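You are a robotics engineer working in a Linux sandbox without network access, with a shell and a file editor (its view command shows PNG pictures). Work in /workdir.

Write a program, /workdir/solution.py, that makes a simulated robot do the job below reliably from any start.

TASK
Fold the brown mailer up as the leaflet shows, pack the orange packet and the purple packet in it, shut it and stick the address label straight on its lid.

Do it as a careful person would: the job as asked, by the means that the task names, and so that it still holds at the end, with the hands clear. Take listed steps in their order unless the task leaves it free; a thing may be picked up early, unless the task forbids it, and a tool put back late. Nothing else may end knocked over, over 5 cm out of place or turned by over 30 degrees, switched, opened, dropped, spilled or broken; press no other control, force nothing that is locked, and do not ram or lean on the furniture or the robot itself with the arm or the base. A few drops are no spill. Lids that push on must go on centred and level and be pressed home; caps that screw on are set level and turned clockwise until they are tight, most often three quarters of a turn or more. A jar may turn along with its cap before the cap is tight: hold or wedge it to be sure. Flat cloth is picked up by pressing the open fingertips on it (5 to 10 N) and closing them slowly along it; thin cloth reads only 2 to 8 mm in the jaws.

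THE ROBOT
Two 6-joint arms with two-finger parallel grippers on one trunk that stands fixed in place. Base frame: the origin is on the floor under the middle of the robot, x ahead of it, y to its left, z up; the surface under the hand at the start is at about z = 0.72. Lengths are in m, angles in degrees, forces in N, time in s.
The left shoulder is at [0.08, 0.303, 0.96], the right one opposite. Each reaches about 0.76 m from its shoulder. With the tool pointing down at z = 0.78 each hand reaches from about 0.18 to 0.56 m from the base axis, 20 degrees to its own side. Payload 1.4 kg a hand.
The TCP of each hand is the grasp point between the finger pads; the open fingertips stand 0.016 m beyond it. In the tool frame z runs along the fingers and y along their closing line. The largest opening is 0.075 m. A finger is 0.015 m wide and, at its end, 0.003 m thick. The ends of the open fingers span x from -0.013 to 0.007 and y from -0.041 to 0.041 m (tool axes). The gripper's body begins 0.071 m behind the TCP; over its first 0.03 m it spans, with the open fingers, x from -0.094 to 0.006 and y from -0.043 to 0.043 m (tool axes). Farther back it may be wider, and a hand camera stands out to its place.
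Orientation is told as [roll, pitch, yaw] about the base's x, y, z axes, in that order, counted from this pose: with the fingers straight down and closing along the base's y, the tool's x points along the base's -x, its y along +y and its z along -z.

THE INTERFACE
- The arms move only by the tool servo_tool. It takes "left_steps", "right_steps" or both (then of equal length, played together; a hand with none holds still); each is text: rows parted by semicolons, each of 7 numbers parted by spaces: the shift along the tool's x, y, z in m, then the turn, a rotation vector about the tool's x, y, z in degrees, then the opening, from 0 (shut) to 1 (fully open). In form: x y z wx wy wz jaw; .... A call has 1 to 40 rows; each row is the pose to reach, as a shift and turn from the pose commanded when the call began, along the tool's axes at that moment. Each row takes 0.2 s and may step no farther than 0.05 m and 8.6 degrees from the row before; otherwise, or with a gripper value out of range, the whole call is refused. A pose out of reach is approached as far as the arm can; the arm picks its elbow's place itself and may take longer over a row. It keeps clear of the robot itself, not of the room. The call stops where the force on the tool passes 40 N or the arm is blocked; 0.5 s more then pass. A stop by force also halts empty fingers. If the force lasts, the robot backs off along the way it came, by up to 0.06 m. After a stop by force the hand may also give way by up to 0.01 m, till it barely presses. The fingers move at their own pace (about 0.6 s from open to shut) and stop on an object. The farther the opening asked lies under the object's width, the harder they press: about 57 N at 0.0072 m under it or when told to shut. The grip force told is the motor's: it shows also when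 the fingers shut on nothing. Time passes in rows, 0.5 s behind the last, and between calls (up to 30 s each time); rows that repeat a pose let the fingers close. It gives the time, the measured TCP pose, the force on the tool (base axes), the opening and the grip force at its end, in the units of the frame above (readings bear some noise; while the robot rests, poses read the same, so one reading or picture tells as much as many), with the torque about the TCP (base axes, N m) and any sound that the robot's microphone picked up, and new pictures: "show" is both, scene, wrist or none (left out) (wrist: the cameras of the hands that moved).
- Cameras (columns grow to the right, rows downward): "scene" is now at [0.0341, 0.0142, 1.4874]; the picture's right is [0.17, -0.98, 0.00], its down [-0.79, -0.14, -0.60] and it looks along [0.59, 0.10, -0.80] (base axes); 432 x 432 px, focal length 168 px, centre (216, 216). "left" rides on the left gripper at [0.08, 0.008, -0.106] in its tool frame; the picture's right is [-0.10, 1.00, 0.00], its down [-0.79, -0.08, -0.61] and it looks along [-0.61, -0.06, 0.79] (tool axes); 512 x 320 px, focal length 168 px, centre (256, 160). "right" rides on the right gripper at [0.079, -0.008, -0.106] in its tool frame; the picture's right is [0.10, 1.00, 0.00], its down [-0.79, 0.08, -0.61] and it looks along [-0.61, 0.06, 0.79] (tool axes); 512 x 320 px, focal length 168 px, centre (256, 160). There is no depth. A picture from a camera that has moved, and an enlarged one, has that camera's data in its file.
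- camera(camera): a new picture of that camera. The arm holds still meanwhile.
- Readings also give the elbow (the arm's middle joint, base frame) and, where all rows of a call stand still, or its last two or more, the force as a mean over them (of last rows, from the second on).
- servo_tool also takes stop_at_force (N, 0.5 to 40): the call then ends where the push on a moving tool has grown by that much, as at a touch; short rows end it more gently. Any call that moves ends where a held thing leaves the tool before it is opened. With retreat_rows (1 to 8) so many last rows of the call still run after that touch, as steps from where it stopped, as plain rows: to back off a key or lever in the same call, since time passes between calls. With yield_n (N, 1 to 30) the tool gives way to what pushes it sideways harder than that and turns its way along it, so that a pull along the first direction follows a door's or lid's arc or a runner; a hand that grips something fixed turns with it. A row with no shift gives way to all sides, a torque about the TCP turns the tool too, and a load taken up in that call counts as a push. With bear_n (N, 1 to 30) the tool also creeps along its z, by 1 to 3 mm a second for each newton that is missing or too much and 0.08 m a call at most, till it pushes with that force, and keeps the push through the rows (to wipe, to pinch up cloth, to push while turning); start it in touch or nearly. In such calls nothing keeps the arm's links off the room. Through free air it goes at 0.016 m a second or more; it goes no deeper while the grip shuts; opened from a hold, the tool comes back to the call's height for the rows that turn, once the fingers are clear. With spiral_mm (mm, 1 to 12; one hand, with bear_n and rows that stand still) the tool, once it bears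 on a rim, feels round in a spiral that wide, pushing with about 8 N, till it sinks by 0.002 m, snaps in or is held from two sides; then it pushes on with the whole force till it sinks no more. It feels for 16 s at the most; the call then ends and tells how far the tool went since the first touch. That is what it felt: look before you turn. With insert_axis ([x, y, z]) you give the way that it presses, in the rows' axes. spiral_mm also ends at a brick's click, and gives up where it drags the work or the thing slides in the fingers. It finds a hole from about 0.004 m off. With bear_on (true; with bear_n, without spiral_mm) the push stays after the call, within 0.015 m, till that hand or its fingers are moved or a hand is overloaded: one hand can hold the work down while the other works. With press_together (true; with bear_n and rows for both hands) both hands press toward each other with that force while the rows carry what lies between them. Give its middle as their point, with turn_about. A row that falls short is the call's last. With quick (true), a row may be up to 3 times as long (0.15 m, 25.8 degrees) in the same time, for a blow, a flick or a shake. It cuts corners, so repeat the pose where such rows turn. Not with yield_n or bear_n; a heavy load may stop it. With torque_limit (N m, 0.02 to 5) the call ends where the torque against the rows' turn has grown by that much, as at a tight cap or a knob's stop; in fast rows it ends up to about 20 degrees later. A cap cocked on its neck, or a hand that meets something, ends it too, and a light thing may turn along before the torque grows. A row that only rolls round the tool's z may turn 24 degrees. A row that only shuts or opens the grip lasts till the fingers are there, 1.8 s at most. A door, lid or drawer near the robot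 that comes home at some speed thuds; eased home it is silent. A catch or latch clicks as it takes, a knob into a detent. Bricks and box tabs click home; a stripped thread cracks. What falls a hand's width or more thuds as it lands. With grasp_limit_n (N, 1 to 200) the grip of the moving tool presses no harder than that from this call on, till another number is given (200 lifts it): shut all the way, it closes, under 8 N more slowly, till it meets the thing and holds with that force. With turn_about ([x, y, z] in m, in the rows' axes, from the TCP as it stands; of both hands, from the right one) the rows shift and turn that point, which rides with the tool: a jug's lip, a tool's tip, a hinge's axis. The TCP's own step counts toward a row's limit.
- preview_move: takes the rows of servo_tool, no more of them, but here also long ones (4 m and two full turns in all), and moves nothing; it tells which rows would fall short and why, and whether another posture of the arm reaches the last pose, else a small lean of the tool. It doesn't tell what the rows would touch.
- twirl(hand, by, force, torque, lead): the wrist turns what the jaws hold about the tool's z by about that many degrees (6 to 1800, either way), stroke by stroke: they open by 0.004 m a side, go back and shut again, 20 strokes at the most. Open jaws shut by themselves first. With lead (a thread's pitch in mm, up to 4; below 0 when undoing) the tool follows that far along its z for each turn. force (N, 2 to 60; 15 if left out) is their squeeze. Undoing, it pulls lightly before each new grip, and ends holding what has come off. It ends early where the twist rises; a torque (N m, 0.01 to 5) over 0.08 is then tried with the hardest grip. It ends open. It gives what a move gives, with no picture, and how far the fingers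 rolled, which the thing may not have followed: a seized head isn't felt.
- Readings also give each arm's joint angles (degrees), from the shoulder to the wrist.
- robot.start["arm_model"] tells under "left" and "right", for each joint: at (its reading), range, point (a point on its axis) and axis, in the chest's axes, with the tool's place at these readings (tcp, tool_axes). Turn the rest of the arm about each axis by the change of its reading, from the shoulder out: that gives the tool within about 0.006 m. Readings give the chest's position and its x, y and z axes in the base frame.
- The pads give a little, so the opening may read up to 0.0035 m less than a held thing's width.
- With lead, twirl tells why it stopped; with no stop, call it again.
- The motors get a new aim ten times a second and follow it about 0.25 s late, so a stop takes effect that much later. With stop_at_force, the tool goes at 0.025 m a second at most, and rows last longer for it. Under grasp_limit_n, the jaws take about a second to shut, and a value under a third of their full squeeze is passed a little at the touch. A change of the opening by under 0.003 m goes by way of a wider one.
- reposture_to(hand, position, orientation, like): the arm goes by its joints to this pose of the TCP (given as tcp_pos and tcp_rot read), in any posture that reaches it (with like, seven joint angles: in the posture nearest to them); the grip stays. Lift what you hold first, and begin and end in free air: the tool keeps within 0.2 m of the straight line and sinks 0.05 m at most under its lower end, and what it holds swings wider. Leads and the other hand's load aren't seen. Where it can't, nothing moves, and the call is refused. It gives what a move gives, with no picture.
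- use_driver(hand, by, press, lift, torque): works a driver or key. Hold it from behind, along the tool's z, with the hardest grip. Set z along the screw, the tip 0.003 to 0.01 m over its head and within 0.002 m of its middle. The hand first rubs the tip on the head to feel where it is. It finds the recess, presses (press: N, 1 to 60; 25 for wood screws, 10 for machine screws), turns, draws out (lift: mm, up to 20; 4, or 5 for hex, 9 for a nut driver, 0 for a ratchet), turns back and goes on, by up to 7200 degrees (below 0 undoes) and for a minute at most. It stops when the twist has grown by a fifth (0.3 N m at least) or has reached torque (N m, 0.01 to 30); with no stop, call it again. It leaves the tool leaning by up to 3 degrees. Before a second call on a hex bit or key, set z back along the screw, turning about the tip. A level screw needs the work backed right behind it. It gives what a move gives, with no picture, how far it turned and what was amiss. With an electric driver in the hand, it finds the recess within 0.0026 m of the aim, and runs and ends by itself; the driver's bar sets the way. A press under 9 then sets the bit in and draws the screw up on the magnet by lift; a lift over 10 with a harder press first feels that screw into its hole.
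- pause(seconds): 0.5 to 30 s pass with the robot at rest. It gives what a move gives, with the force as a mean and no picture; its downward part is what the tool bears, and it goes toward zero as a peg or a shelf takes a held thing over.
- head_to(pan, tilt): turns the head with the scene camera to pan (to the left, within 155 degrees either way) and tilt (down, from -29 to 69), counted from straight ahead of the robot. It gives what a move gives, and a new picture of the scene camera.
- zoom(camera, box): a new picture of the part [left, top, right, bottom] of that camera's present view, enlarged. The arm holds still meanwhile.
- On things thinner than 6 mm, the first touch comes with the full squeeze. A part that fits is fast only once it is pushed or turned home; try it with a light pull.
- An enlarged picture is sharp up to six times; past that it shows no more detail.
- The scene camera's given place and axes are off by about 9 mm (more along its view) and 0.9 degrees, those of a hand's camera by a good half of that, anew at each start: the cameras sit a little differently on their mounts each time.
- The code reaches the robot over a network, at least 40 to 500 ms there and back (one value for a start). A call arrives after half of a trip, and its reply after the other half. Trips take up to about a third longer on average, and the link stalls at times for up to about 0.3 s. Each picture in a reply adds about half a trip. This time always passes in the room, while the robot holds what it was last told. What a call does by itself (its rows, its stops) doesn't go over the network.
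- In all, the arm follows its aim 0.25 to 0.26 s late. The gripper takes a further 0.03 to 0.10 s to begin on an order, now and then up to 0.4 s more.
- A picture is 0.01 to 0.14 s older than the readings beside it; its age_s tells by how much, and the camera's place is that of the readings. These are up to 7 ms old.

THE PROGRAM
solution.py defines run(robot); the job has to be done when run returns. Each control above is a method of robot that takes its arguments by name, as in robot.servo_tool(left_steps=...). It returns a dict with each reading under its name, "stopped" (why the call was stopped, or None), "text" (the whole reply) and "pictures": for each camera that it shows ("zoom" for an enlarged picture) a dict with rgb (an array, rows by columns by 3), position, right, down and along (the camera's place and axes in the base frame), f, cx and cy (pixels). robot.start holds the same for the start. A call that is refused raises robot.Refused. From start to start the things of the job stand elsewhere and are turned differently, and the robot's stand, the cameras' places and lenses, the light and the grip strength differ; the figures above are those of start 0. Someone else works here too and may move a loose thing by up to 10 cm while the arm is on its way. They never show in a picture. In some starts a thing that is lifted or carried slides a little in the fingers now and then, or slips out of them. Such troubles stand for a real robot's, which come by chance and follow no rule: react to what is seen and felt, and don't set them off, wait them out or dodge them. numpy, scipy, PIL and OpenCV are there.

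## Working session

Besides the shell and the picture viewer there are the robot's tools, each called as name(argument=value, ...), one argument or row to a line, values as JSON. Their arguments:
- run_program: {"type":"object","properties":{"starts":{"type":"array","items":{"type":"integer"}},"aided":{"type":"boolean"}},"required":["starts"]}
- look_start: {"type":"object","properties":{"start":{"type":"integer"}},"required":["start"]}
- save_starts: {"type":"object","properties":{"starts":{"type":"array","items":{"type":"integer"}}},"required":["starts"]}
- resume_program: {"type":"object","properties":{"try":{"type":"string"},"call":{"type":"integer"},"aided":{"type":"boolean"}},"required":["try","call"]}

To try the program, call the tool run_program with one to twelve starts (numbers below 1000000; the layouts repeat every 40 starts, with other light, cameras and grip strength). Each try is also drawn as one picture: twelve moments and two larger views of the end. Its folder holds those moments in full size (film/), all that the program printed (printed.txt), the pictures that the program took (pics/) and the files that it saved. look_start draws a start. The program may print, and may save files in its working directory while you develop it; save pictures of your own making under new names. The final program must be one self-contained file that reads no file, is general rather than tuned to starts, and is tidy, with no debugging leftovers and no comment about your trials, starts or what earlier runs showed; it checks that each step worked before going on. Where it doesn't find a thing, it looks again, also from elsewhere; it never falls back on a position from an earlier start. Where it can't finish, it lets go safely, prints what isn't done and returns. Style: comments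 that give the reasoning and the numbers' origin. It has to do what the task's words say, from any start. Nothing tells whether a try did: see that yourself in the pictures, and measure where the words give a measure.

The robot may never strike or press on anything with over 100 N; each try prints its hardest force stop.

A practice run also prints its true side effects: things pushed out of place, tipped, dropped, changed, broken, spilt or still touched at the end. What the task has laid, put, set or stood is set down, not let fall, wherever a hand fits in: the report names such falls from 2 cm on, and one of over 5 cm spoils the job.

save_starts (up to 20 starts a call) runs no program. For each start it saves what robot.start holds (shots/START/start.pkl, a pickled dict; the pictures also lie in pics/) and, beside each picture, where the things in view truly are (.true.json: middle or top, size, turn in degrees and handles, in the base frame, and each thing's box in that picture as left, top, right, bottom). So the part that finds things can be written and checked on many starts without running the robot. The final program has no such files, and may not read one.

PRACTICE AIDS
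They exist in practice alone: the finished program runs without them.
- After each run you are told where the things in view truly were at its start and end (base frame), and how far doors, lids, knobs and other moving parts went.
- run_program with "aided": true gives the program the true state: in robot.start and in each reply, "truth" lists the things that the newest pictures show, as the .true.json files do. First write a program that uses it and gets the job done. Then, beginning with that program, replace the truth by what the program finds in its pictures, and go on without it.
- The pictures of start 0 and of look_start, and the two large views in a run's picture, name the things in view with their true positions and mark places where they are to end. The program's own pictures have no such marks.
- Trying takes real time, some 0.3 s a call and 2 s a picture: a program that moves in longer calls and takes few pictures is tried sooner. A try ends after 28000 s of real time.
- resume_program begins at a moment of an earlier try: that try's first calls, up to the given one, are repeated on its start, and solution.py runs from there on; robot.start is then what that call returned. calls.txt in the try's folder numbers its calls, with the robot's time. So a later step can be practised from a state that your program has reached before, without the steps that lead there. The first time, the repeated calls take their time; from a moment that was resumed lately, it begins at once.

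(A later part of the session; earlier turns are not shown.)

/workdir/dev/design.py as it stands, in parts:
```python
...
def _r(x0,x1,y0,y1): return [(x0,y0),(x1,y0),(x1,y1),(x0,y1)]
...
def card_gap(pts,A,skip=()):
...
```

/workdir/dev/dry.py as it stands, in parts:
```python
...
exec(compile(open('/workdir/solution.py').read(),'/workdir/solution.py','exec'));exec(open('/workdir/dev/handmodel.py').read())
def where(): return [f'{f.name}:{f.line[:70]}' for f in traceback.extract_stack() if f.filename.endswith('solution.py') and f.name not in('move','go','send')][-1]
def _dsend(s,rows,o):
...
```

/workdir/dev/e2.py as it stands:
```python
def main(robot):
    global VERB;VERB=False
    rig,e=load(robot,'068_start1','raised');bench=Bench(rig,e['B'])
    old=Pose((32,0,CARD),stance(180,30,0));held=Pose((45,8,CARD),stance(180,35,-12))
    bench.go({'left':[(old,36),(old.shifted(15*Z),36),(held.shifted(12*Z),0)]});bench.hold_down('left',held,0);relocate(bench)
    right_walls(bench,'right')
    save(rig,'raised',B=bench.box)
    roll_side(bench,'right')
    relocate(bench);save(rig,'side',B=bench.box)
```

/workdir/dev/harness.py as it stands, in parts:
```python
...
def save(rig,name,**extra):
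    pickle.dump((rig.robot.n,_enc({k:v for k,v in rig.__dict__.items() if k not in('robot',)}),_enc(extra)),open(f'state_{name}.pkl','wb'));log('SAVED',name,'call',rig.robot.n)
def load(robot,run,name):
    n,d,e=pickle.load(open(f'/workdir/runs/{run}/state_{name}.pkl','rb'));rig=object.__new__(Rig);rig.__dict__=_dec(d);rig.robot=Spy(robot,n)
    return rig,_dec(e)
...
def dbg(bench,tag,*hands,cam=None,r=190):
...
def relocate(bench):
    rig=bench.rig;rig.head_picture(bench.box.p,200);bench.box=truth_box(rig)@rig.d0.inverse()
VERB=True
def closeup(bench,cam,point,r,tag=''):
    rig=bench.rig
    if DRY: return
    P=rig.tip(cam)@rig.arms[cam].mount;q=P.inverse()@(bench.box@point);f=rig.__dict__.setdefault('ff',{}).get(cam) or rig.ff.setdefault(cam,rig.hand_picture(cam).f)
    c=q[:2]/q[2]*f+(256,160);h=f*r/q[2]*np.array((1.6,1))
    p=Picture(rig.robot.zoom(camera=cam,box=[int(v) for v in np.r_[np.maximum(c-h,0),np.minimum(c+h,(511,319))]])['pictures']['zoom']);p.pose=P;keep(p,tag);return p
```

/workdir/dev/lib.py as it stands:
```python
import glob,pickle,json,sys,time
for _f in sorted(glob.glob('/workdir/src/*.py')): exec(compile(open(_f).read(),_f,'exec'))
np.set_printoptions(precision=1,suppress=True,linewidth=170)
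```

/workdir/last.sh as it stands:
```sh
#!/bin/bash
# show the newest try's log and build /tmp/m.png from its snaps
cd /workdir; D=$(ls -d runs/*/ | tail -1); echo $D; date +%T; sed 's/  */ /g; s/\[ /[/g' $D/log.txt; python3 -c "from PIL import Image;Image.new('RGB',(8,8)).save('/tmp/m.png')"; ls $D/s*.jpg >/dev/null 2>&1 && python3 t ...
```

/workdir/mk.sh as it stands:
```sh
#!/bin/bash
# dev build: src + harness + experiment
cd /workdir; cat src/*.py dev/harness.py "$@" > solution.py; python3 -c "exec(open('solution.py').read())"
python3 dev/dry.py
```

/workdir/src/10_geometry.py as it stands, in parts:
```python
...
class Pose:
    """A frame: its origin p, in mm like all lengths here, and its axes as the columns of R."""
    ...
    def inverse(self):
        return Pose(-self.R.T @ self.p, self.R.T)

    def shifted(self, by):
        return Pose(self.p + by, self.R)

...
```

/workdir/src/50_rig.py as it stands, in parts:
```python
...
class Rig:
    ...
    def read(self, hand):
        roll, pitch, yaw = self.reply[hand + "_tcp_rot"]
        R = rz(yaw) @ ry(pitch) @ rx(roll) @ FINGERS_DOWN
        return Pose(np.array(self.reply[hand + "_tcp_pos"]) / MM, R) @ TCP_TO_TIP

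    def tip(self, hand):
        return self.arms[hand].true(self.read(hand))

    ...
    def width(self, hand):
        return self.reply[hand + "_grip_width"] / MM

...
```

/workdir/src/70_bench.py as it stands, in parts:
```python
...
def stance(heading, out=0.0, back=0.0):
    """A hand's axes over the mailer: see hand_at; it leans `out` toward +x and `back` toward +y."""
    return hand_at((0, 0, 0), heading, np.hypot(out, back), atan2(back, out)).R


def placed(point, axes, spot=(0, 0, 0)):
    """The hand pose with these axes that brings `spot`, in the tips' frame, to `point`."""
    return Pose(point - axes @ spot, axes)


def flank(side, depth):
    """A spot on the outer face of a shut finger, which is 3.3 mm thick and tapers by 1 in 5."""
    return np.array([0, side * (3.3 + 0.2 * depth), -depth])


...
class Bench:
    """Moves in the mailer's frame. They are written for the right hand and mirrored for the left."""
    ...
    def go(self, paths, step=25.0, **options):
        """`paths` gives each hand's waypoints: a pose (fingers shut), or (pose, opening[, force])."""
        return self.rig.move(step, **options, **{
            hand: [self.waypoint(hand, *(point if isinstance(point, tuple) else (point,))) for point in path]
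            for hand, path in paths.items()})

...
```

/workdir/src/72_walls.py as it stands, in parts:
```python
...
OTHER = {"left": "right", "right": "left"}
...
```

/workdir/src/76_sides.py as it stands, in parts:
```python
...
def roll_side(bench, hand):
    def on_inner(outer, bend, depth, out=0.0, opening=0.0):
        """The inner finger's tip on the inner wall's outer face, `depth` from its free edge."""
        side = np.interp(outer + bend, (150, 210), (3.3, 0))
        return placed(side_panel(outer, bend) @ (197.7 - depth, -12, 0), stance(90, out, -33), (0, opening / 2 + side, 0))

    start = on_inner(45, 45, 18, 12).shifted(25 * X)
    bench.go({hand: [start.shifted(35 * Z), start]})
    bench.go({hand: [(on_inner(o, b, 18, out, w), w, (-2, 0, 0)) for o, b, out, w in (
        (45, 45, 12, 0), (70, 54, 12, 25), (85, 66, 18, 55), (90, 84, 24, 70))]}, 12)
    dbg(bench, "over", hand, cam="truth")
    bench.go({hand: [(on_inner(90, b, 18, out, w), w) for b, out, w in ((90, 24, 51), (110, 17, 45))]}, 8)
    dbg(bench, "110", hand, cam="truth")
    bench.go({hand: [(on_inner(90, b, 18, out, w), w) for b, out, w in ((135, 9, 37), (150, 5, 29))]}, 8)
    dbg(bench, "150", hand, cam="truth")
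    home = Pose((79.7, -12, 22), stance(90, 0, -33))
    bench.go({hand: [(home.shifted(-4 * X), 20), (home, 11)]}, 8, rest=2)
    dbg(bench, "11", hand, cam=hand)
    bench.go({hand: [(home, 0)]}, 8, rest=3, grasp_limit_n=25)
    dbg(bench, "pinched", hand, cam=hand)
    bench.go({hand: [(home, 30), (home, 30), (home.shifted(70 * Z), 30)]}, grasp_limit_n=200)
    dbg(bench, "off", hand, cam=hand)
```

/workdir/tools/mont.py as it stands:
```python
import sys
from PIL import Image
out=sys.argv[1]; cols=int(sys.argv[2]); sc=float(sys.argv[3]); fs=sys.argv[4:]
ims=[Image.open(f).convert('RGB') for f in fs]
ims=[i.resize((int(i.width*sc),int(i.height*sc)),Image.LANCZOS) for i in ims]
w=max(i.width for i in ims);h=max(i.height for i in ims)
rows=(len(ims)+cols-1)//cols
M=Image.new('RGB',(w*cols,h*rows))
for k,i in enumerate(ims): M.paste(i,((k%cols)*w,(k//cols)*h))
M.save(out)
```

resume_program(
  try="068_start1",
  call=183,
  aided=true,
)

```text
start 1: the program ran to its end; ended at 459 s after 23 calls; force stops 0; side effects: ord mailer is still touched; picture: runs/069_start1/film.png
truly, at the start (base frame, m): brown mailer middle [0.414, -0.024, 0.721], turned -91.0 degrees; orange packet middle [0.505, 0.259, 0.728], turned 54.0 degrees; brown mailer inside top [0.418, -0.024, 0.723], turned -91.0 degrees; purple packet middle [0.601, 0.2, 0.728], turned 85.0 degrees; address label middle [0.459, -0.368, 0.795], turned -84.0 degrees; brown mailer right front ear middle [0.333, -0.125, 0.721], turned to -0.0 degrees (shut 90.0, open 0.0); pin cap middle [0.38, 0.535, 0.738], turned -47.0 degrees; brown mailer right wall top middle [0.412, -0.166, 0.721], turned to 0.0 degrees (shut 90.0, open 0.0); brown mailer right outer wall middle [0.412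, -0.135, 0.721], turned to -0.0 degrees (shut 90.0, open 0.0); brown mailer right inner wall middle [0.411, -0.196, 0.721], turned to 0.0 degrees (shut 90.0, open 0.0); brown mailer front wall middle [0.334, -0.023, 0.721], turned to 0.0 degrees (shut 90.0, open 0.0); wooden hub middle [0.39, 0.615, 0.746], turned -118.0 degrees; axle cap middle [0.445, 0.534, 0.742], turned 81.0 degrees; brown mailer right back ear middle [0.491, -0.128, 0.721], turned to 0.0 degrees (shut 90.0, open 0.0); bobbin cradle middle [0.465, 0.58, 0.73], turned -90.0 degrees; brown mailer back wall middle [0.494, -0.025, 0.721], turned to -0.0 degrees (shut 90.0, open 0.0)
truly, at the end (base frame, m): brown mailer middle [0.369, -0.015, 0.721], turned -81.0 degrees; orange packet middle [0.505, 0.259, 0.728], turned 54.0 degrees; brown mailer inside top [0.373, -0.014, 0.723], turned -81.0 degrees; purple packet middle [0.601, 0.2, 0.728], turned 85.0 degrees; address label middle [0.459, -0.368, 0.795], turned -84.0 degrees; brown mailer right inner wall middle [0.384, -0.107, 0.783], turned to 66.1 degrees (shut 90.0, open 0.0); brown mailer left outer wall middle [0.351, 0.095, 0.722], turned to 0.2 degrees (shut 90.0, open 0.0); brown mailer right wall top middle [0.388, -0.131, 0.768], turned to 37.8 degrees (shut 90.0, open 0.0); brown mailer left front ear middle [0.295, 0.076, 0.747], turned to -14.6 degrees (shut 90.0, open 0.0); brown mailer left back ear middle [0.418, 0.096, 0.745], turned to -19.3 degrees (shut 90.0, open 0.0); brown mailer right front ear middle [0.352, -0.098, 0.748], turned to 90.7 degrees (shut 90.0, open 0.0); brown mailer back wall middle [0.428, -0.005, 0.748], turned to 75.8 degrees (shut 90.0, open 0.0); brown mailer front wall middle [0.317, -0.023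, 0.749], turned to 89.0 degrees (shut 90.0, open 0.0); brown mailer left wall top middle [0.346, 0.125, 0.722], turned to -0.8 degrees (shut 90.0, open 0.0); brown mailer right outer wall middle [0.385, -0.114, 0.743], turned to 51.5 degrees (shut 90.0, open 0.0); brown mailer right lid wing middle [0.453, -0.093, 0.827], turned to 16.4 degrees (shut 90.0, open 0.0)
truly, parts that move: brown mailer right front ear turns from 90 (shut) to 0 (open) degrees: -0 at the start, -14.7 to 152.5 on the way, 90.7 at the end; brown mailer right wall top turns from 90 (shut) to 0 (open) degrees: 0 at the start, 0 to 64.9 on the way, 37.8 at the end; brown mailer right outer wall turns from 90 (shut) to 0 (open) degrees: -0 at the start, -0 to 90.7 on the way, 51.5 at the end; brown mailer right inner wall turns from 90 (shut) to 0 (open) degrees: 0 at the start, -5.4 to 116.3 on the way, 66.1 at the end; brown mailer front wall turns from 90 (shut) to 0 (open) degrees: 0 at the start, 0 to 89.3 on the way, 89 at the end; brown mailer right back ear turns from 90 (shut) to 0 (open) degrees: 0 at the start, -22.6 to 156.4 on the way, 89.4 at the end; brown mailer back wall turns from 90 (shut) to 0 (open) degrees: -0 at the start, -0 to 90.8 on the way, 75.8 at the end; brown mailer left inner wall turns from 90 (shut) to 0 (open) degrees: 1.1 at the start, 0.8 to 1.1 on the way, 0.8 at the end
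```

```bash
cd /workdir && ./last.sh 3 0.8
```

```text
runs/069_start1/
20:13:59
#192 t440 righted d[1 1 0] B=91 F=89 Lbe=-19 Lfe=-15 Lid=5 Lw=-13 Ri=1 Rt=36 Rw=7 |r [151.1 -0.9 124.6] e[1 -1 0] F[1 5 0]
SAVED raised call 192
#195 t446 over d[1 1 0] B=73 Rbe=99 Rfe=91 Ri=15 Ro=90 Rt=65 |r [71.3 -7.1 54.1] e[0 1 1] F[0 0 4] w70.2
#197 t448 110 d[1 1 0] Rbe=107 Rfe=97 Ri=40 Rt=63 |r [63.8 -5.8 46.6] e[-2 4 6] F[4 -5 7] w45.0
#199 t450 150 d[1 1 0] Rbe=91 Rfe=91 Ri=94 Ro=89 Rt=50 |r [70.3 -3.5 32.3] e[-2 8 5] F[2 1 1] w29.4
#201 t452 11 d[1 1 0] B=74 Rbe=89 Ri=116 |r [78.7 -2.5 30.2] e[-1 10 8] F[2 -4 15] w14.7
#203 t455 pinched d[1 1 0] |r [78.7 -2.5 30.2] e[-1 10 8] F[2 -4 14] w14.8
#205 t458 off d[1 1 0] B=76 Ri=66 Ro=52 Rt=38 Rw=16 |r [79.6 -13.7 90.2] e[0 -2 -2] F[0 0 -3] w30.5
SAVED side call 206
```

```bash
cd /workdir && python3 - <<'E'
s=open('dev/design.py').read()
a=s.index('def _r(');b=s.index('BOXES=')
open('dev/cardmodel.py','w').write(s[a:b])
open('dev/design.py','w').write(s[:a]+"exec(open('/workdir/dev/cardmodel.py').read())\n"+s[b:])
s=open('dev/dry.py').read()
s=s.replace("def where()","exec(open('/workdir/dev/cardmodel.py').read())\ndef where()")
s=s.replace("            if b<8:","""            if AVOID:
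                c=card_gap(AVOID['bench'].box.inverse()@a,AVOID['A'],AVOID['skip'])
                if c[0]<6: w['card'+h[0]]=min(w.get('card'+h[0],(99,)),(round(c[0]),c[1],i))
            if b<8:""")
open('dev/dry.py','w').write(s)
E
cat >> dev/harness.py <<'E'
AVOID={}
def avoid(bench,A,*skip): AVOID.update(bench=bench,A=A,skip=skip+('floor',))
E
sed -i "s/^    roll_side/    avoid(bench,dict(front=90,back=90,lid=5,wing=7),'outer','top','inner','front ear','back ear');roll_side/" dev/e2.py; ./mk.sh dev/e2.py; ls runs/069_start1/pics | head -30
```

```text
{'cardl': (-1, 'tuck', 0)} roll_side:bench.go({hand: [start.shifted(35 * Z), start]})
{'cardl': (-1, 'tuck', 0)} roll_side:bench.go({hand: [(on_inner(o, b, 18, out, w), w, (-2, 0, 0)) for o, b,
{'cardl': (-1, 'tuck', 0)} roll_side:bench.go({hand: [(on_inner(90, b, 18, out, w), w) for b, out, w in ((9
{'cardl': (-1, 'tuck', 0)} roll_side:bench.go({hand: [(on_inner(90, b, 18, out, w), w) for b, out, w in ((1
{'cardl': (-1, 'tuck', 0)} roll_side:bench.go({hand: [(home.shifted(-4 * X), 20), (home, 11)]}, 8, rest=2)
{'cardl': (-1, 'tuck', 0)} roll_side:bench.go({hand: [(home, 0)]}, 8, rest=3, grasp_limit_n=25)
{'cardl': (-1, 'tuck', 0)} roll_side:bench.go({hand: [(home, 30), (home, 30), (home.shifted(70 * Z), 30)]},
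dry done
231_right.json
231_right.png
235_zoom.json
235_zoom.png
241_right.json
241_right.png
245_right.json
245_right.png
247_right.json
247_right.png
249_right.json
249_right.png
251_right.json
251_right.png
253_right.json
253_right.png
255_right.json
255_right.png
256_zoom.json
256_zoom.png
```

```bash
cd /workdir && python3 tools/mont.py /tmp/m.png 2 1.1 runs/069_start1/pics/24[1579]_right.png
```

```text
(no output)
```

View /tmp/m.png

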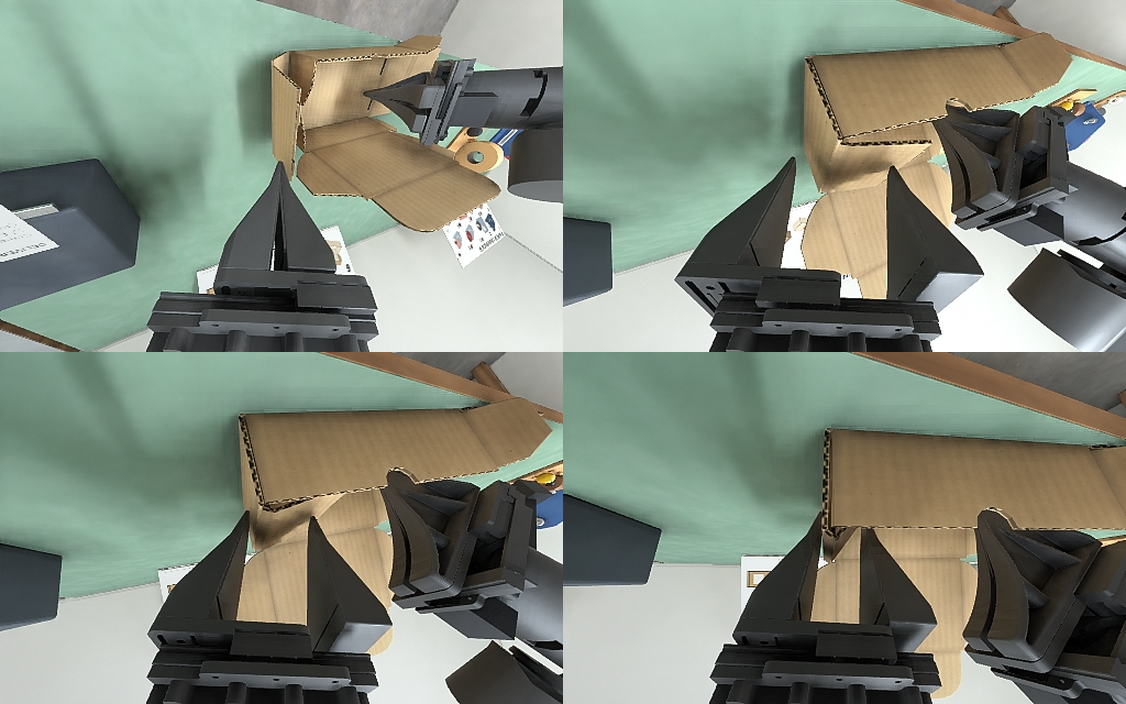

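```bash
cd /workdir; cat > dev/e2.py <<'E'
def main(robot):
    global VERB;VERB=False
    rig,e=load(robot,'069_start1','raised');bench=Bench(rig,e['B']);dbg(bench,'')
    w=lambda y:placed((108,y,130),stance(150,20,-35),flank(-1,0))
    bench.go({'right':[w(10),w(30)]});bench.go({'right':[w(52),w(52),w(20)]},5);dbg(bench,'eased','right',cam='truth')
    save(rig,'raised',B=bench.box)
    roll_side(bench,'right')
    relocate(bench);save(rig,'side',B=bench.box)
E
./mk.sh dev/e2.py
```

```text
dry done
```

resume_program(
  try="069_start1",
  call=192,
  aided=true,
)

```text
start 1: the program ran to its end; ended at 466 s after 17 calls; force stops 0; side effects: ord mailer is still touched; picture: runs/070_start1/film.png
truly, at the start (base frame, m): brown mailer middle [0.414, -0.024, 0.721], turned -91.0 degrees; orange packet middle [0.505, 0.259, 0.728], turned 54.0 degrees; brown mailer inside top [0.418, -0.024, 0.723], turned -91.0 degrees; purple packet middle [0.601, 0.2, 0.728], turned 85.0 degrees; address label middle [0.459, -0.368, 0.795], turned -84.0 degrees; brown mailer right front ear middle [0.333, -0.125, 0.721], turned to -0.0 degrees (shut 90.0, open 0.0); pin cap middle [0.38, 0.535, 0.738], turned -47.0 degrees; brown mailer right wall top middle [0.412, -0.166, 0.721], turned to 0.0 degrees (shut 90.0, open 0.0); brown mailer right outer wall middle [0.412, -0.135, 0.721], turned to -0.0 degrees (shut 90.0, open 0.0); brown mailer right inner wall middle [0.411, -0.196, 0.721], turned to 0.0 degrees (shut 90.0, open 0.0); brown mailer front wall middle [0.334, -0.023, 0.721], turned to 0.0 degrees (shut 90.0, open 0.0); wooden hub middle [0.39, 0.615, 0.746], turned -118.0 degrees; axle cap middle [0.445, 0.534, 0.742], turned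 81.0 degrees; brown mailer right back ear middle [0.491, -0.128, 0.721], turned to 0.0 degrees (shut 90.0, open 0.0); bobbin cradle middle [0.465, 0.58, 0.73], turned -90.0 degrees; brown mailer back wall middle [0.494, -0.025, 0.721], turned to -0.0 degrees (shut 90.0, open 0.0)
truly, at the end (base frame, m): brown mailer middle [0.369, -0.015, 0.721], turned -81.0 degrees; brown mailer inside top [0.373, -0.014, 0.723], turned -81.0 degrees; purple packet middle [0.601, 0.2, 0.728], turned 85.0 degrees; address label middle [0.459, -0.368, 0.795], turned -84.0 degrees; brown mailer right inner wall middle [0.384, -0.108, 0.788], turned to 32.6 degrees (shut 90.0, open 0.0); brown mailer left outer wall middle [0.351, 0.095, 0.722], turned to 0.2 degrees (shut 90.0, open 0.0); brown mailer right wall top middle [0.388, -0.13, 0.768], turned to 56.5 degrees (shut 90.0, open 0.0); brown mailer left back ear middle [0.414, 0.095, 0.747], turned to -19.3 degrees (shut 90.0, open 0.0); brown mailer left front ear middle [0.295, 0.076, 0.748], turned to -14.6 degrees (shut 90.0, open 0.0); brown mailer right lid wing middle [0.437, -0.097, 0.828], turned to 7.0 degrees (shut 90.0, open 0.0); brown mailer right front ear middle [0.352, -0.099, 0.748], turned to 89.2 degrees (shut 90.0, open 0.0); brown mailer back wall middle [0.423, -0.006, 0.749], turned to 85.9 degrees (shut 90.0, open 0.0); brown mailer front wall middle [0.317, -0.024, 0.749], turned to 89.2 degrees (shut 90.0, open 0.0); brown mailer left wall top middle [0.346, 0.125, 0.722], turned to -0.8 degrees (shut 90.0, open 0.0); brown mailer right outer wall middle [0.385, -0.114, 0.743], turned to 51.6 degrees (shut 90.0, open 0.0); brown mailer right back ear middle [0.413, -0.09, 0.749], turned to 87.5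 degrees (shut 90.0, open 0.0)
truly, parts that move: brown mailer right front ear turns from 90 (shut) to 0 (open) degrees: -0 at the start, -0 to 90.7 on the way, 89.2 at the end; brown mailer right wall top turns from 90 (shut) to 0 (open) degrees: 0 at the start, 0 to 98 on the way, 56.5 at the end; brown mailer right outer wall turns from 90 (shut) to 0 (open) degrees: -0 at the start, -0 to 90.5 on the way, 51.6 at the end; brown mailer right inner wall turns from 90 (shut) to 0 (open) degrees: 0 at the start, 0 to 60.8 on the way, 32.6 at the end; brown mailer front wall turns from 90 (shut) to 0 (open) degrees: 0 at the start, 0 to 89.3 on the way, 89.2 at the end; brown mailer right back ear turns from 90 (shut) to 0 (open) degrees: 0 at the start, 0 to 90.2 on the way, 87.5 at the end; brown mailer back wall turns from 90 (shut) to 0 (open) degrees: -0 at the start, -0 to 90.8 on the way, 85.9 at the end; brown mailer left outer wall turns from 90 (shut) to 0 (open) degrees: 0.2 at the start, 0.2 to 0.2 on the way, 0.2 at the end
```

```bash
cd /workdir && ./last.sh 3 0.8
```

```text
runs/070_start1/
20:32:54
#192 t440 d[1 1 0] B=91 F=89 Lbe=-19 Lfe=-15 Lid=5 Lw=-13 Ri=1 Rt=36 Rw=7
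#195 t447 eased d[1 1 0] B=85 |r [105.9 16.6 128.8] e[0 -1 0] F[-1 4 -2]
SAVED raised call 195
#198 t453 over d[1 1 0] Rbe=90 Rfe=91 Ri=8 Ro=90 Rt=70 |r [71.1 -6.7 55.5] e[0 1 3] F[-1 0 4] w70.1
#200 t455 110 d[1 1 0] Ri=9 Rt=94 |r [64.5 -6.8 44.6] e[-1 3 4] F[1 0 3] w45.5
#202 t458 150 d[1 1 0] Ri=42 Rt=98 |r [70.5 -3.7 32.9] e[-2 8 6] F[2 -2 5] w29.1
#204 t460 11 d[1 1 0] Ri=61 |r [76.3 -3.6 30.4] e[-3 8 8] F[2 -4 20] w18.3
#206 t462 pinched d[1 1 0] |r [76.1 -3.5 30.4] e[-4 8 8] F[5 -7 20] w18.4
#208 t464 off d[1 1 0] Rbe=88 Rfe=89 Ri=33 Ro=52 Rt=56 |r [79.3 -12.4 91.1] e[0 0 -1] F[1 1 -3] w30.2
SAVED side call 209
```

```bash
cd /workdir; python3 - <<'E'
s=open('/workdir/src/76_sides.py').read()
a=s.index('    home = Pose((79.7, -12, 22)')
s=s[:a]+'''    _, y, z = bench.tip(hand).p
    home = Pose((79.7, y, z - 3), stance(90, 0, -33))
    bench.go({hand: [(home.shifted(-5 * X), 21)]}, 8, rest=1)
    dbg(bench, "21", hand, cam="truth")
    bench.go({hand: [(home.shifted(-2 * X), 15, 2 * Z), (home, 10, 2 * Z)]}, 8, rest=2)
    dbg(bench, "10", hand, cam="truth")
    bench.go({hand: [(home, 0)]}, 8, rest=3)
    dbg(bench, "pinched", hand, cam="truth")
    closeup(bench, OTHER[hand], (76, -28, 5), 14, "tab")
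    for w in (10, 13, 17):
        bench.go({hand: [(home, w)]}, 8, rest=3)
        dbg(bench, str(w), hand, cam="truth")
    bench.go({hand: [(home, 30), (home, 30), (home.shifted(70 * Z), 30)]})
    dbg(bench, "off", hand, cam=hand)


'''
open('/workdir/src/76_sides.py','w').write(s)
E
cat > dev/e2.py <<'E'
def main(robot):
    global VERB;VERB=False
    rig,e=load(robot,'070_start1','raised');bench=Bench(rig,e['B'])
    roll_side(bench,'right')
    relocate(bench);save(rig,'side',B=bench.box)
E
./mk.sh dev/e2.py
```

```text
dry done
```

resume_program(
  try="070_start1",
  call=195,
  aided=true,
)

```text
start 1: the program ran to its end; ended at 477 s after 24 calls; force stops 0; side effects: ord mailer is still touched; picture: runs/071_start1/film.png
truly, at the start (base frame, m): brown mailer middle [0.414, -0.024, 0.721], turned -91.0 degrees; orange packet middle [0.505, 0.259, 0.728], turned 54.0 degrees; brown mailer inside top [0.418, -0.024, 0.723], turned -91.0 degrees; purple packet middle [0.601, 0.2, 0.728], turned 85.0 degrees; address label middle [0.459, -0.368, 0.795], turned -84.0 degrees; brown mailer right front ear middle [0.333, -0.125, 0.721], turned to -0.0 degrees (shut 90.0, open 0.0); pin cap middle [0.38, 0.535, 0.738], turned -47.0 degrees; brown mailer right wall top middle [0.412, -0.166, 0.721], turned to 0.0 degrees (shut 90.0, open 0.0); brown mailer right outer wall middle [0.412, -0.135, 0.721], turned to -0.0 degrees (shut 90.0, open 0.0); brown mailer right inner wall middle [0.411, -0.196, 0.721], turned to 0.0 degrees (shut 90.0, open 0.0); brown mailer front wall middle [0.334, -0.023, 0.721], turned to 0.0 degrees (shut 90.0, open 0.0); wooden hub middle [0.39, 0.615, 0.746], turned -118.0 degrees; axle cap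 middle [0.445, 0.534, 0.742], turned 81.0 degrees; brown mailer right back ear middle [0.491, -0.128, 0.721], turned to 0.0 degrees (shut 90.0, open 0.0); bobbin cradle middle [0.465, 0.58, 0.73], turned -90.0 degrees; brown mailer back wall middle [0.494, -0.025, 0.721], turned to -0.0 degrees (shut 90.0, open 0.0)
truly, at the end (base frame, m): brown mailer middle [0.369, -0.015, 0.721], turned -81.0 degrees; brown mailer inside top [0.373, -0.014, 0.723], turned -81.0 degrees; purple packet middle [0.601, 0.2, 0.728], turned 85.0 degrees; address label middle [0.459, -0.368, 0.795], turned -84.0 degrees; brown mailer left outer wall middle [0.352, 0.094, 0.722], turned to 0.2 degrees (shut 90.0, open 0.0); brown mailer right inner wall middle [0.384, -0.103, 0.779], turned to 56.2 degrees (shut 90.0, open 0.0); brown mailer right lid wing middle [0.437, -0.097, 0.828], turned to 7.0 degrees (shut 90.0, open 0.0); brown mailer left back ear middle [0.414, 0.095, 0.747], turned to -19.3 degrees (shut 90.0, open 0.0); brown mailer left front ear middle [0.295, 0.076, 0.747], turned to -14.5 degrees (shut 90.0, open 0.0); brown mailer right wall top middle [0.388, -0.13, 0.768], turned to 55.6 degrees (shut 90.0, open 0.0); brown mailer back wall middle [0.423, -0.006, 0.749], turned to 86.0 degrees (shut 90.0, open 0.0); brown mailer front wall middle [0.317, -0.024, 0.749], turned to 89.1 degrees (shut 90.0, open 0.0); brown mailer left wall top middle [0.347, 0.125, 0.722], turned to -0.8 degrees (shut 90.0, open 0.0); brown mailer right front ear middle [0.353, -0.099, 0.748], turned to 89.0 degrees (shut 90.0, open 0.0); brown mailer right outer wall middle [0.386, -0.114, 0.743], turned to 52.1 degrees (shut 90.0, open 0.0); brown mailer right back ear middle [0.414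, -0.09, 0.749], turned to 87.5 degrees (shut 90.0, open 0.0)
truly, parts that move: brown mailer right front ear turns from 90 (shut) to 0 (open) degrees: -0 at the start, -0 to 91.8 on the way, 89 at the end; brown mailer right wall top turns from 90 (shut) to 0 (open) degrees: 0 at the start, 0 to 98.3 on the way, 55.6 at the end; brown mailer right outer wall turns from 90 (shut) to 0 (open) degrees: -0 at the start, -0 to 90.5 on the way, 52.1 at the end; brown mailer right inner wall turns from 90 (shut) to 0 (open) degrees: 0 at the start, 0 to 99 on the way, 56.2 at the end; brown mailer front wall turns from 90 (shut) to 0 (open) degrees: 0 at the start, 0 to 89.3 on the way, 89.1 at the end; brown mailer right back ear turns from 90 (shut) to 0 (open) degrees: 0 at the start, 0 to 91.2 on the way, 87.5 at the end; brown mailer back wall turns from 90 (shut) to 0 (open) degrees: -0 at the start, -0 to 90.8 on the way, 86 at the end; brown mailer left outer wall turns from 90 (shut) to 0 (open) degrees: 0.2 at the start, 0.2 to 0.2 on the way, 0.2 at the end
```

```bash
cd /workdir && ./last.sh 3 0.8
```

```text
runs/071_start1/
20:40:30
#198 t453 over d[1 1 0] B=85 F=89 Lbe=-19 Lfe=-15 Rbe=90 Rfe=91 Ri=8 Ro=90 Rt=70 Rw=7 |r [71.4 -6.4 54.7] e[0 1 2] F[0 -4 4] w69.9
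#200 t455 110 d[1 1 0] Rt=94 |r [64.1 -6.9 44.5] e[-1 3 4] F[2 -2 5] w45.3
#202 t457 150 d[1 1 0] Ri=42 Rt=98 |r [71. -3.7 32.6] e[-1 8 5] F[2 -2 4] w31.9
#204 t460 21 d[1 1 0] Ri=60 |r [76.1 -1.9 31.6] e[1 2 2] F[0 -2 2] w19.7
#206 t462 10 d[1 1 0] Rfe=92 Ri=88 Rt=78 |r [77.8 -1.3 32.1] e[0 -2 0] F[0 2 2] w14.7
#208 t464 pinched d[1 1 0] Ri=91 Rt=76 |r [77.8 -1.7 31.7] e[-2 2 2] F[0 -2 6] w14.5
#212 t468 10 d[1 1 0] Rfe=91 Ri=99 Rt=72 |r [78.7 -1. 32.7] e[-1 3 3] F[2 -3 1] w12.4
#214 t471 13 d[1 1 0] Rfe=90 Ri=96 Rt=74 |r [79. -0.8 32.9] e[-1 3 3] F[1 -2 2] w12.6
#216 t473 17 d[1 1 0] Ri=91 Ro=89 |r [78.8 -0.5 33.1] e[-1 3 4] F[-1 0 0] w16.6
#218 t476 off d[1 1 0] Rbe=88 Ri=56 Ro=52 Rt=56 |r [78.3 -3.2 98.3] e[-1 1 -1] F[0 1 -4] w29.7
SAVED side call 219
```

```bash
cd /workdir; python3 - <<'E'
s=open('/workdir/src/76_sides.py').read()
a=s.index('    _, y, z = bench.tip(hand).p')
s=s[:a]+'''    _, y, z = bench.tip(hand).p
    def inner(x, dz, f):
        return placed((x, y, z + dz), stance(90, -3, -33), (0, 19, 0)), 38, np.array(f)
    for x, dz, f in ((63, -2, (2, 0, 0)), (69, -1, (3, 0, 1)), (75, 0, (3, 0, 1)), (75, 0, (5, 0, 0)), (75, -2, (5, 0, -4)), (75, -2, (7, 0, -8)), (75, -2, (9, 0, -13))):
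        bench.go({hand: [inner(x, dz, f)]}, 5, rest=2)
        dbg(bench, f"{x} {f}", hand, cam="truth")
    closeup(bench, OTHER[hand], (76, 0, 25), 40, "tab")
    bench.go({hand: [inner(75, -2, (0, 0, 0)), inner(62, 0, (0, 0, 0)), inner(62, 70, (0, 0, 0))]})
    dbg(bench, "off", hand, cam=hand)


'''
open('/workdir/src/76_sides.py','w').write(s)
E
./mk.sh dev/e2.py
```

```text
dry done
```

resume_program(
  try="070_start1",
  call=195,
  aided=true,
)

```text
start 1: the program ran to its end; ended at 478 s after 26 calls; force stops 0; side effects: ord mailer is still touched; picture: runs/072_start1/film.png
truly, at the start (base frame, m): brown mailer middle [0.414, -0.024, 0.721], turned -91.0 degrees; orange packet middle [0.505, 0.259, 0.728], turned 54.0 degrees; brown mailer inside top [0.418, -0.024, 0.723], turned -91.0 degrees; purple packet middle [0.601, 0.2, 0.728], turned 85.0 degrees; address label middle [0.459, -0.368, 0.795], turned -84.0 degrees; brown mailer right front ear middle [0.333, -0.125, 0.721], turned to -0.0 degrees (shut 90.0, open 0.0); pin cap middle [0.38, 0.535, 0.738], turned -47.0 degrees; brown mailer right wall top middle [0.412, -0.166, 0.721], turned to 0.0 degrees (shut 90.0, open 0.0); brown mailer right outer wall middle [0.412, -0.135, 0.721], turned to -0.0 degrees (shut 90.0, open 0.0); brown mailer right inner wall middle [0.411, -0.196, 0.721], turned to 0.0 degrees (shut 90.0, open 0.0); brown mailer front wall middle [0.334, -0.023, 0.721], turned to 0.0 degrees (shut 90.0, open 0.0); wooden hub middle [0.39, 0.615, 0.746], turned -118.0 degrees; axle cap middle [0.445, 0.534, 0.742], turned 81.0 degrees; brown mailer right back ear middle [0.491, -0.128, 0.721], turned to 0.0 degrees (shut 90.0, open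 0.0); bobbin cradle middle [0.465, 0.58, 0.73], turned -90.0 degrees; brown mailer back wall middle [0.494, -0.025, 0.721], turned to -0.0 degrees (shut 90.0, open 0.0)
truly, at the end (base frame, m): brown mailer middle [0.369, -0.016, 0.721], turned -81.0 degrees; brown mailer inside top [0.373, -0.015, 0.723], turned -81.0 degrees; purple packet middle [0.601, 0.2, 0.728], turned 85.0 degrees; address label middle [0.459, -0.368, 0.795], turned -84.0 degrees; brown mailer right inner wall middle [0.384, -0.108, 0.787], turned to 35.1 degrees (shut 90.0, open 0.0); brown mailer left outer wall middle [0.352, 0.094, 0.722], turned to 0.2 degrees (shut 90.0, open 0.0); brown mailer right lid wing middle [0.437, -0.098, 0.828], turned to 7.0 degrees (shut 90.0, open 0.0); brown mailer left back ear middle [0.414, 0.094, 0.747], turned to -19.3 degrees (shut 90.0, open 0.0); brown mailer left front ear middle [0.295, 0.075, 0.748], turned to -14.5 degrees (shut 90.0, open 0.0); brown mailer back wall middle [0.423, -0.007, 0.749], turned to 86.1 degrees (shut 90.0, open 0.0); brown mailer right wall top middle [0.388, -0.131, 0.768], turned to 57.8 degrees (shut 90.0, open 0.0); brown mailer front wall middle [0.317, -0.024, 0.749], turned to 89.2 degrees (shut 90.0, open 0.0); brown mailer left wall top middle [0.347, 0.124, 0.722], turned to -0.8 degrees (shut 90.0, open 0.0); brown mailer right front ear middle [0.353, -0.1, 0.748], turned to 89.2 degrees (shut 90.0, open 0.0); brown mailer right outer wall middle [0.385, -0.115, 0.743], turned to 51.6 degrees (shut 90.0, open 0.0); brown mailer right back ear middle [0.413, -0.091, 0.749], turned to 87.5 degrees (shut 90.0, open 0.0)
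truly, parts that move: brown mailer right front ear turns from 90 (shut) to 0 (open) degrees: -0 at the start, -0 to 90.6 on the way, 89.2 at the end; brown mailer right wall top turns from 90 (shut) to 0 (open) degrees: 0 at the start, 0 to 98.1 on the way, 57.8 at the end; brown mailer right outer wall turns from 90 (shut) to 0 (open) degrees: -0 at the start, -0 to 90.5 on the way, 51.6 at the end; brown mailer right inner wall turns from 90 (shut) to 0 (open) degrees: 0 at the start, 0 to 61.9 on the way, 35.1 at the end; brown mailer front wall turns from 90 (shut) to 0 (open) degrees: 0 at the start, 0 to 89.3 on the way, 89.2 at the end; brown mailer right back ear turns from 90 (shut) to 0 (open) degrees: 0 at the start, 0 to 90.2 on the way, 87.5 at the end; brown mailer back wall turns from 90 (shut) to 0 (open) degrees: -0 at the start, -0 to 90.8 on the way, 86.1 at the end; brown mailer left outer wall turns from 90 (shut) to 0 (open) degrees: 0.2 at the start, 0.2 to 0.2 on the way, 0.2 at the end
```

```bash
cd /workdir && ./last.sh 3 0.8
```

```text
runs/072_start1/
20:43:26
#198 t453 over d[1 1 0] B=85 F=89 Lbe=-19 Lfe=-15 Rbe=90 Rfe=91 Ri=8 Ro=90 Rt=70 Rw=7 |r [71.1 -6.5 54.5] e[0 1 2] F[0 -2 4] w69.9
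#200 t455 110 d[1 1 0] Rt=93 |r [64.2 -6.9 44.8] e[-1 3 4] F[2 -4 4] w45.3
#202 t457 150 d[1 1 0] Ri=42 Rt=98 |r [70.8 -3.8 32.8] e[-1 8 5] F[0 0 5] w28.9
#204 t460 63 (2, 0, 0) d[1 1 0] Ri=44 Ro=89 |r [78.5 -2.4 33.5] e[-11 4 3] F[0 -3 2] w38.2
#206 t462 69 (3, 0, 1) d[1 1 0] Rfe=89 Ri=54 |r [85.5 -1.6 33.5] e[-13 4 1] F[-5 2 -3] w38.5
#208 t464 75 (3, 0, 1) d[1 1 0] Ri=62 |r [90.7 -1.8 34.5] e[-14 4 1] F[-7 2 -2] w38.5
#210 t466 75 (5, 0, 0) d[1 1 0] |r [91.7 -1.8 34.5] e[-20 8 3] F[-6 0 -2] w38.4
#212 t468 75 (5, 0, -4) d[1 1 0] |r [91.8 -2.9 32.7] e[-23 15 9] F[-4 -1 8] w38.3
#214 t471 75 (7, 0, -8) d[2 1 0] |r [92.2 -4.1 29.8] e[-32 25 11] F[-4 -1 8] w38.6
#216 t473 75 (9, 0, -13) d[2 1 0] |r [94.3 -7.2 26.3] e[-41 36 13] F[-7 1 12] w38.8
#220 t477 off d[2 1 0] Rbe=88 Ri=35 Ro=52 Rt=58 |r [81.9 -5.3 102.9] e[1 -1 -1] F[0 0 -3] w38.3
SAVED side call 221
```

```bash
cd /workdir; python3 - <<'E'
s=open('/workdir/src/76_sides.py').read()
a=s.index('    start = on_inner(45, 45, 18, 12)')
s=s[:a]+'''    start = on_inner(45, 45, 10, 12).shifted(25 * X)
    bench.go({hand: [start.shifted(35 * Z), start]})
    bench.go({hand: [(on_inner(o, b, 10, out, w), w, (-2, 0, 0)) for o, b, out, w in (
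        (45, 45, 12, 0), (70, 54, 12, 25), (85, 66, 18, 58), (90, 84, 24, 74))]}, 12)
    dbg(bench, "over", hand, cam="truth")
    bench.go({hand: [(on_inner(90, b, 10, out, w), w) for b, out, w in ((90, 24, 60), (110, 17, 53), (135, 9, 43), (150, 4, 33))]}, 8)
    dbg(bench, "150", hand, cam="truth")
    _, y, z = bench.tip(hand).p
    def home(w):
        return Pose((84.7 - w / 2, y, z - 3), stance(90, 0, -33))
    bench.go({hand: [(home(24), 24)]}, 8, rest=15)
    for _ in range(6):
        w = bench.rig.width(hand)
        bench.go({hand: [(home(max(w - 6, 9)), 0)]}, 8, rest=6)
        dbg(bench, "pinched", hand, cam="truth")
        w = bench.rig.width(hand)
        bench.go({hand: [(home(w + 4), w + 4)]}, 8, rest=4)
        dbg(bench, "loose", hand, cam="truth")
        if w < 8:
            break
    bench.go({hand: [(home(10), 30), (home(10), 30), (home(10).shifted(70 * Z), 30)]})
    dbg(bench, "off", hand, cam=hand)


'''
open('/workdir/src/76_sides.py','w').write(s)
E
./mk.sh dev/e2.py
```

```text
dry done
```

resume_program(
  try="070_start1",
  call=195,
  aided=true,
)

```text
start 1: the program ran to its end; ended at 494 s after 33 calls; force stops 0; side effects: ord mailer is still touched; picture: runs/073_start1/film.png
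truly, at the start (base frame, m): brown mailer middle [0.414, -0.024, 0.721], turned -91.0 degrees; orange packet middle [0.505, 0.259, 0.728], turned 54.0 degrees; brown mailer inside top [0.418, -0.024, 0.723], turned -91.0 degrees; purple packet middle [0.601, 0.2, 0.728], turned 85.0 degrees; address label middle [0.459, -0.368, 0.795], turned -84.0 degrees; brown mailer right front ear middle [0.333, -0.125, 0.721], turned to -0.0 degrees (shut 90.0, open 0.0); pin cap middle [0.38, 0.535, 0.738], turned -47.0 degrees; brown mailer right wall top middle [0.412, -0.166, 0.721], turned to 0.0 degrees (shut 90.0, open 0.0); brown mailer right outer wall middle [0.412, -0.135, 0.721], turned to -0.0 degrees (shut 90.0, open 0.0); brown mailer right inner wall middle [0.411, -0.196, 0.721], turned to 0.0 degrees (shut 90.0, open 0.0); brown mailer front wall middle [0.334, -0.023, 0.721], turned to 0.0 degrees (shut 90.0, open 0.0); wooden hub middle [0.39, 0.615, 0.746], turned -118.0 degrees; axle cap middle [0.445, 0.534, 0.742], turned 81.0 degrees; brown mailer right back ear middle [0.491, -0.128, 0.721], turned to 0.0 degrees (shut 90.0, open 0.0); bobbin cradle middle [0.465, 0.58, 0.73], turned -90.0 degrees; brown mailer back wall middle [0.494, -0.025, 0.721], turned to -0.0 degrees (shut 90.0, open 0.0)
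truly, at the end (base frame, m): brown mailer middle [0.37, -0.015, 0.721], turned -81.0 degrees; brown mailer inside top [0.374, -0.015, 0.723], turned -81.0 degrees; purple packet middle [0.601, 0.2, 0.728], turned 85.0 degrees; address label middle [0.459, -0.368, 0.795], turned -84.0 degrees; brown mailer right inner wall middle [0.384, -0.103, 0.776], turned to 64.1 degrees (shut 90.0, open 0.0); brown mailer left outer wall middle [0.352, 0.094, 0.722], turned to 0.2 degrees (shut 90.0, open 0.0); brown mailer right lid wing middle [0.438, -0.097, 0.828], turned to 7.0 degrees (shut 90.0, open 0.0); brown mailer right wall top middle [0.389, -0.13, 0.768], turned to 53.7 degrees (shut 90.0, open 0.0); brown mailer left back ear middle [0.415, 0.095, 0.747], turned to -19.3 degrees (shut 90.0, open 0.0); brown mailer left front ear middle [0.294, 0.076, 0.747], turned to -14.5 degrees (shut 90.0, open 0.0); brown mailer back wall middle [0.424, -0.006, 0.749], turned to 85.6 degrees (shut 90.0, open 0.0); brown mailer right front ear middle [0.351, -0.101, 0.749], turned to 86.6 degrees (shut 90.0, open 0.0); brown mailer front wall middle [0.316, -0.024, 0.749], turned to 85.0 degrees (shut 90.0, open 0.0); brown mailer left wall top middle [0.347, 0.125, 0.722], turned to -0.8 degrees (shut 90.0, open 0.0); brown mailer right outer wall middle [0.386, -0.114, 0.743], turned to 52.1 degrees (shut 90.0, open 0.0); brown mailer right back ear middle [0.414, -0.09, 0.749], turned to 87.5 degrees (shut 90.0, open 0.0)
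truly, parts that move: brown mailer right front ear turns from 90 (shut) to 0 (open) degrees: -0 at the start, -0 to 90.6 on the way, 86.6 at the end; brown mailer right wall top turns from 90 (shut) to 0 (open) degrees: 0 at the start, 0 to 98.6 on the way, 53.7 at the end; brown mailer right outer wall turns from 90 (shut) to 0 (open) degrees: -0 at the start, -0 to 90.5 on the way, 52.1 at the end; brown mailer right inner wall turns from 90 (shut) to 0 (open) degrees: 0 at the start, 0 to 113 on the way, 64.1 at the end; brown mailer front wall turns from 90 (shut) to 0 (open) degrees: 0 at the start, 0 to 89.3 on the way, 85 at the end; brown mailer right back ear turns from 90 (shut) to 0 (open) degrees: 0 at the start, 0 to 90.5 on the way, 87.5 at the end; brown mailer back wall turns from 90 (shut) to 0 (open) degrees: -0 at the start, -0 to 90.8 on the way, 85.6 at the end; brown mailer left outer wall turns from 90 (shut) to 0 (open) degrees: 0.2 at the start, 0.2 to 0.2 on the way, 0.2 at the end
```

```bash
cd /workdir && ./last.sh 3 0.8
```

```text
runs/073_start1/
20:47:07
#198 t454 over d[1 1 0] B=85 F=89 Lbe=-19 Lfe=-15 Rbe=90 Rfe=91 Ri=8 Ro=90 Rt=71 Rw=7 |r [64.8 -6.6 54.8] e[0 1 2] F[0 -1 4] w73.5
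#200 t456 150 d[1 1 0] Ri=44 Rt=98 |r [68.7 -3.3 26.5] e[-2 8 6] F[2 -3 5] w33.3
#203 t463 pinched d[1 1 0] Ri=111 Rt=69 |r [79.2 -0.8 25.8] e[3 3 2] F[5 -4 1] w8.0
#205 t465 loose d[1 1 0] Ri=101 Rt=71 |r [79.3 -0.1 25.7] e[1 3 2] F[0 1 3] w13.1
#207 t468 pinched d[1 1 0] Ri=112 Rt=68 |r [81.2 -0.1 25.7] e[1 3 2] F[-2 2 3] w8.9
#209 t470 loose d[1 1 0] Rfe=89 Ri=104 Rt=71 |r [79.2 -0.6 26.1] e[1 3 3] F[2 -3 1] w12.8
#211 t473 pinched d[1 1 0] Ri=112 Rt=68 |r [81.7 -0.2 25.9] e[1 3 2] F[-1 2 4] w8.6
#213 t475 loose d[1 2 0] Ri=104 Rt=70 |r [79.5 -0.3 25.9] e[1 3 2] F[3 -4 4] w12.9
#215 t478 pinched d[1 2 0] F=87 Ri=109 |r [80.7 -0.5 25.6] e[0 3 2] F[-1 1 4] w8.1
#217 t480 loose d[1 2 0] |r [80.5 -1.8 24.9] e[2 2 1] F[2 -1 0] w12.3
#219 t483 pinched d[1 2 0] F=85 Ri=113 Rt=67 |r [80.9 -2. 24.9] e[1 1 1] F[-1 1 0] w8.3
#221 t485 loose d[1 2 0] Ri=103 Rt=70 |r [78.8 -2.2 24.7] e[0 1 1] F[3 -3 3] w13.2
#223 t488 pinched d[1 2 0] Ri=111 Rt=69 |r [81.8 -1.5 24.8] e[2 2 1] F[1 -1 2] w8.6
#225 t490 loose d[1 2 0] Ri=105 Rt=70 |r [79.6 -1.9 24.7] e[1 1 1] F[3 -2 2] w12.8
#227 t493 off d[1 2 0] Rbe=88 Rfe=87 Ri=64 Ro=52 Rt=54 |r [80.3 -3.1 91. ] e[1 0 -3] F[0 0 -3] w29.7
SAVED side call 228
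```

```bash
cd /workdir; python3 - <<'E'
s=open('/workdir/src/76_sides.py').read()
a=s.index('    for _ in range(6):')
s=s[:a]+'''    bench.go({hand: [(home(10), 0)]}, 8, rest=3)
    dbg(bench, "pinched", hand, cam="truth")
    save(bench.rig, "pinched", B=bench.box)
    _, y, z = bench.tip(hand).p
    def inner_only(out, w):
        return placed((74.8, y, z), stance(90, out, -33), (0, w / 2, 0))
    bench.go({hand: [(inner_only(out, w), w, (f, 0, -f)) for out, w, f in ((0, 9, 2), (-2, 16, 4), (-4, 24, 4))]}, 5, rest=2)
    dbg(bench, "inner", hand, cam="truth")
    for f in (7, 11, 16):
        bench.go({hand: [(inner_only(-4, 24), 24, (0.6 * f, 0, -f))]}, 5, rest=2)
        dbg(bench, f"down {f}", hand, cam="truth")
    bench.go({hand: [(home(10), 30), (home(10), 30), (home(10).shifted(70 * Z), 30)]})
    dbg(bench, "off", hand, cam=hand)


'''
open('/workdir/src/76_sides.py','w').write(s)
E
./mk.sh dev/e2.py
```

```text
dry done
```

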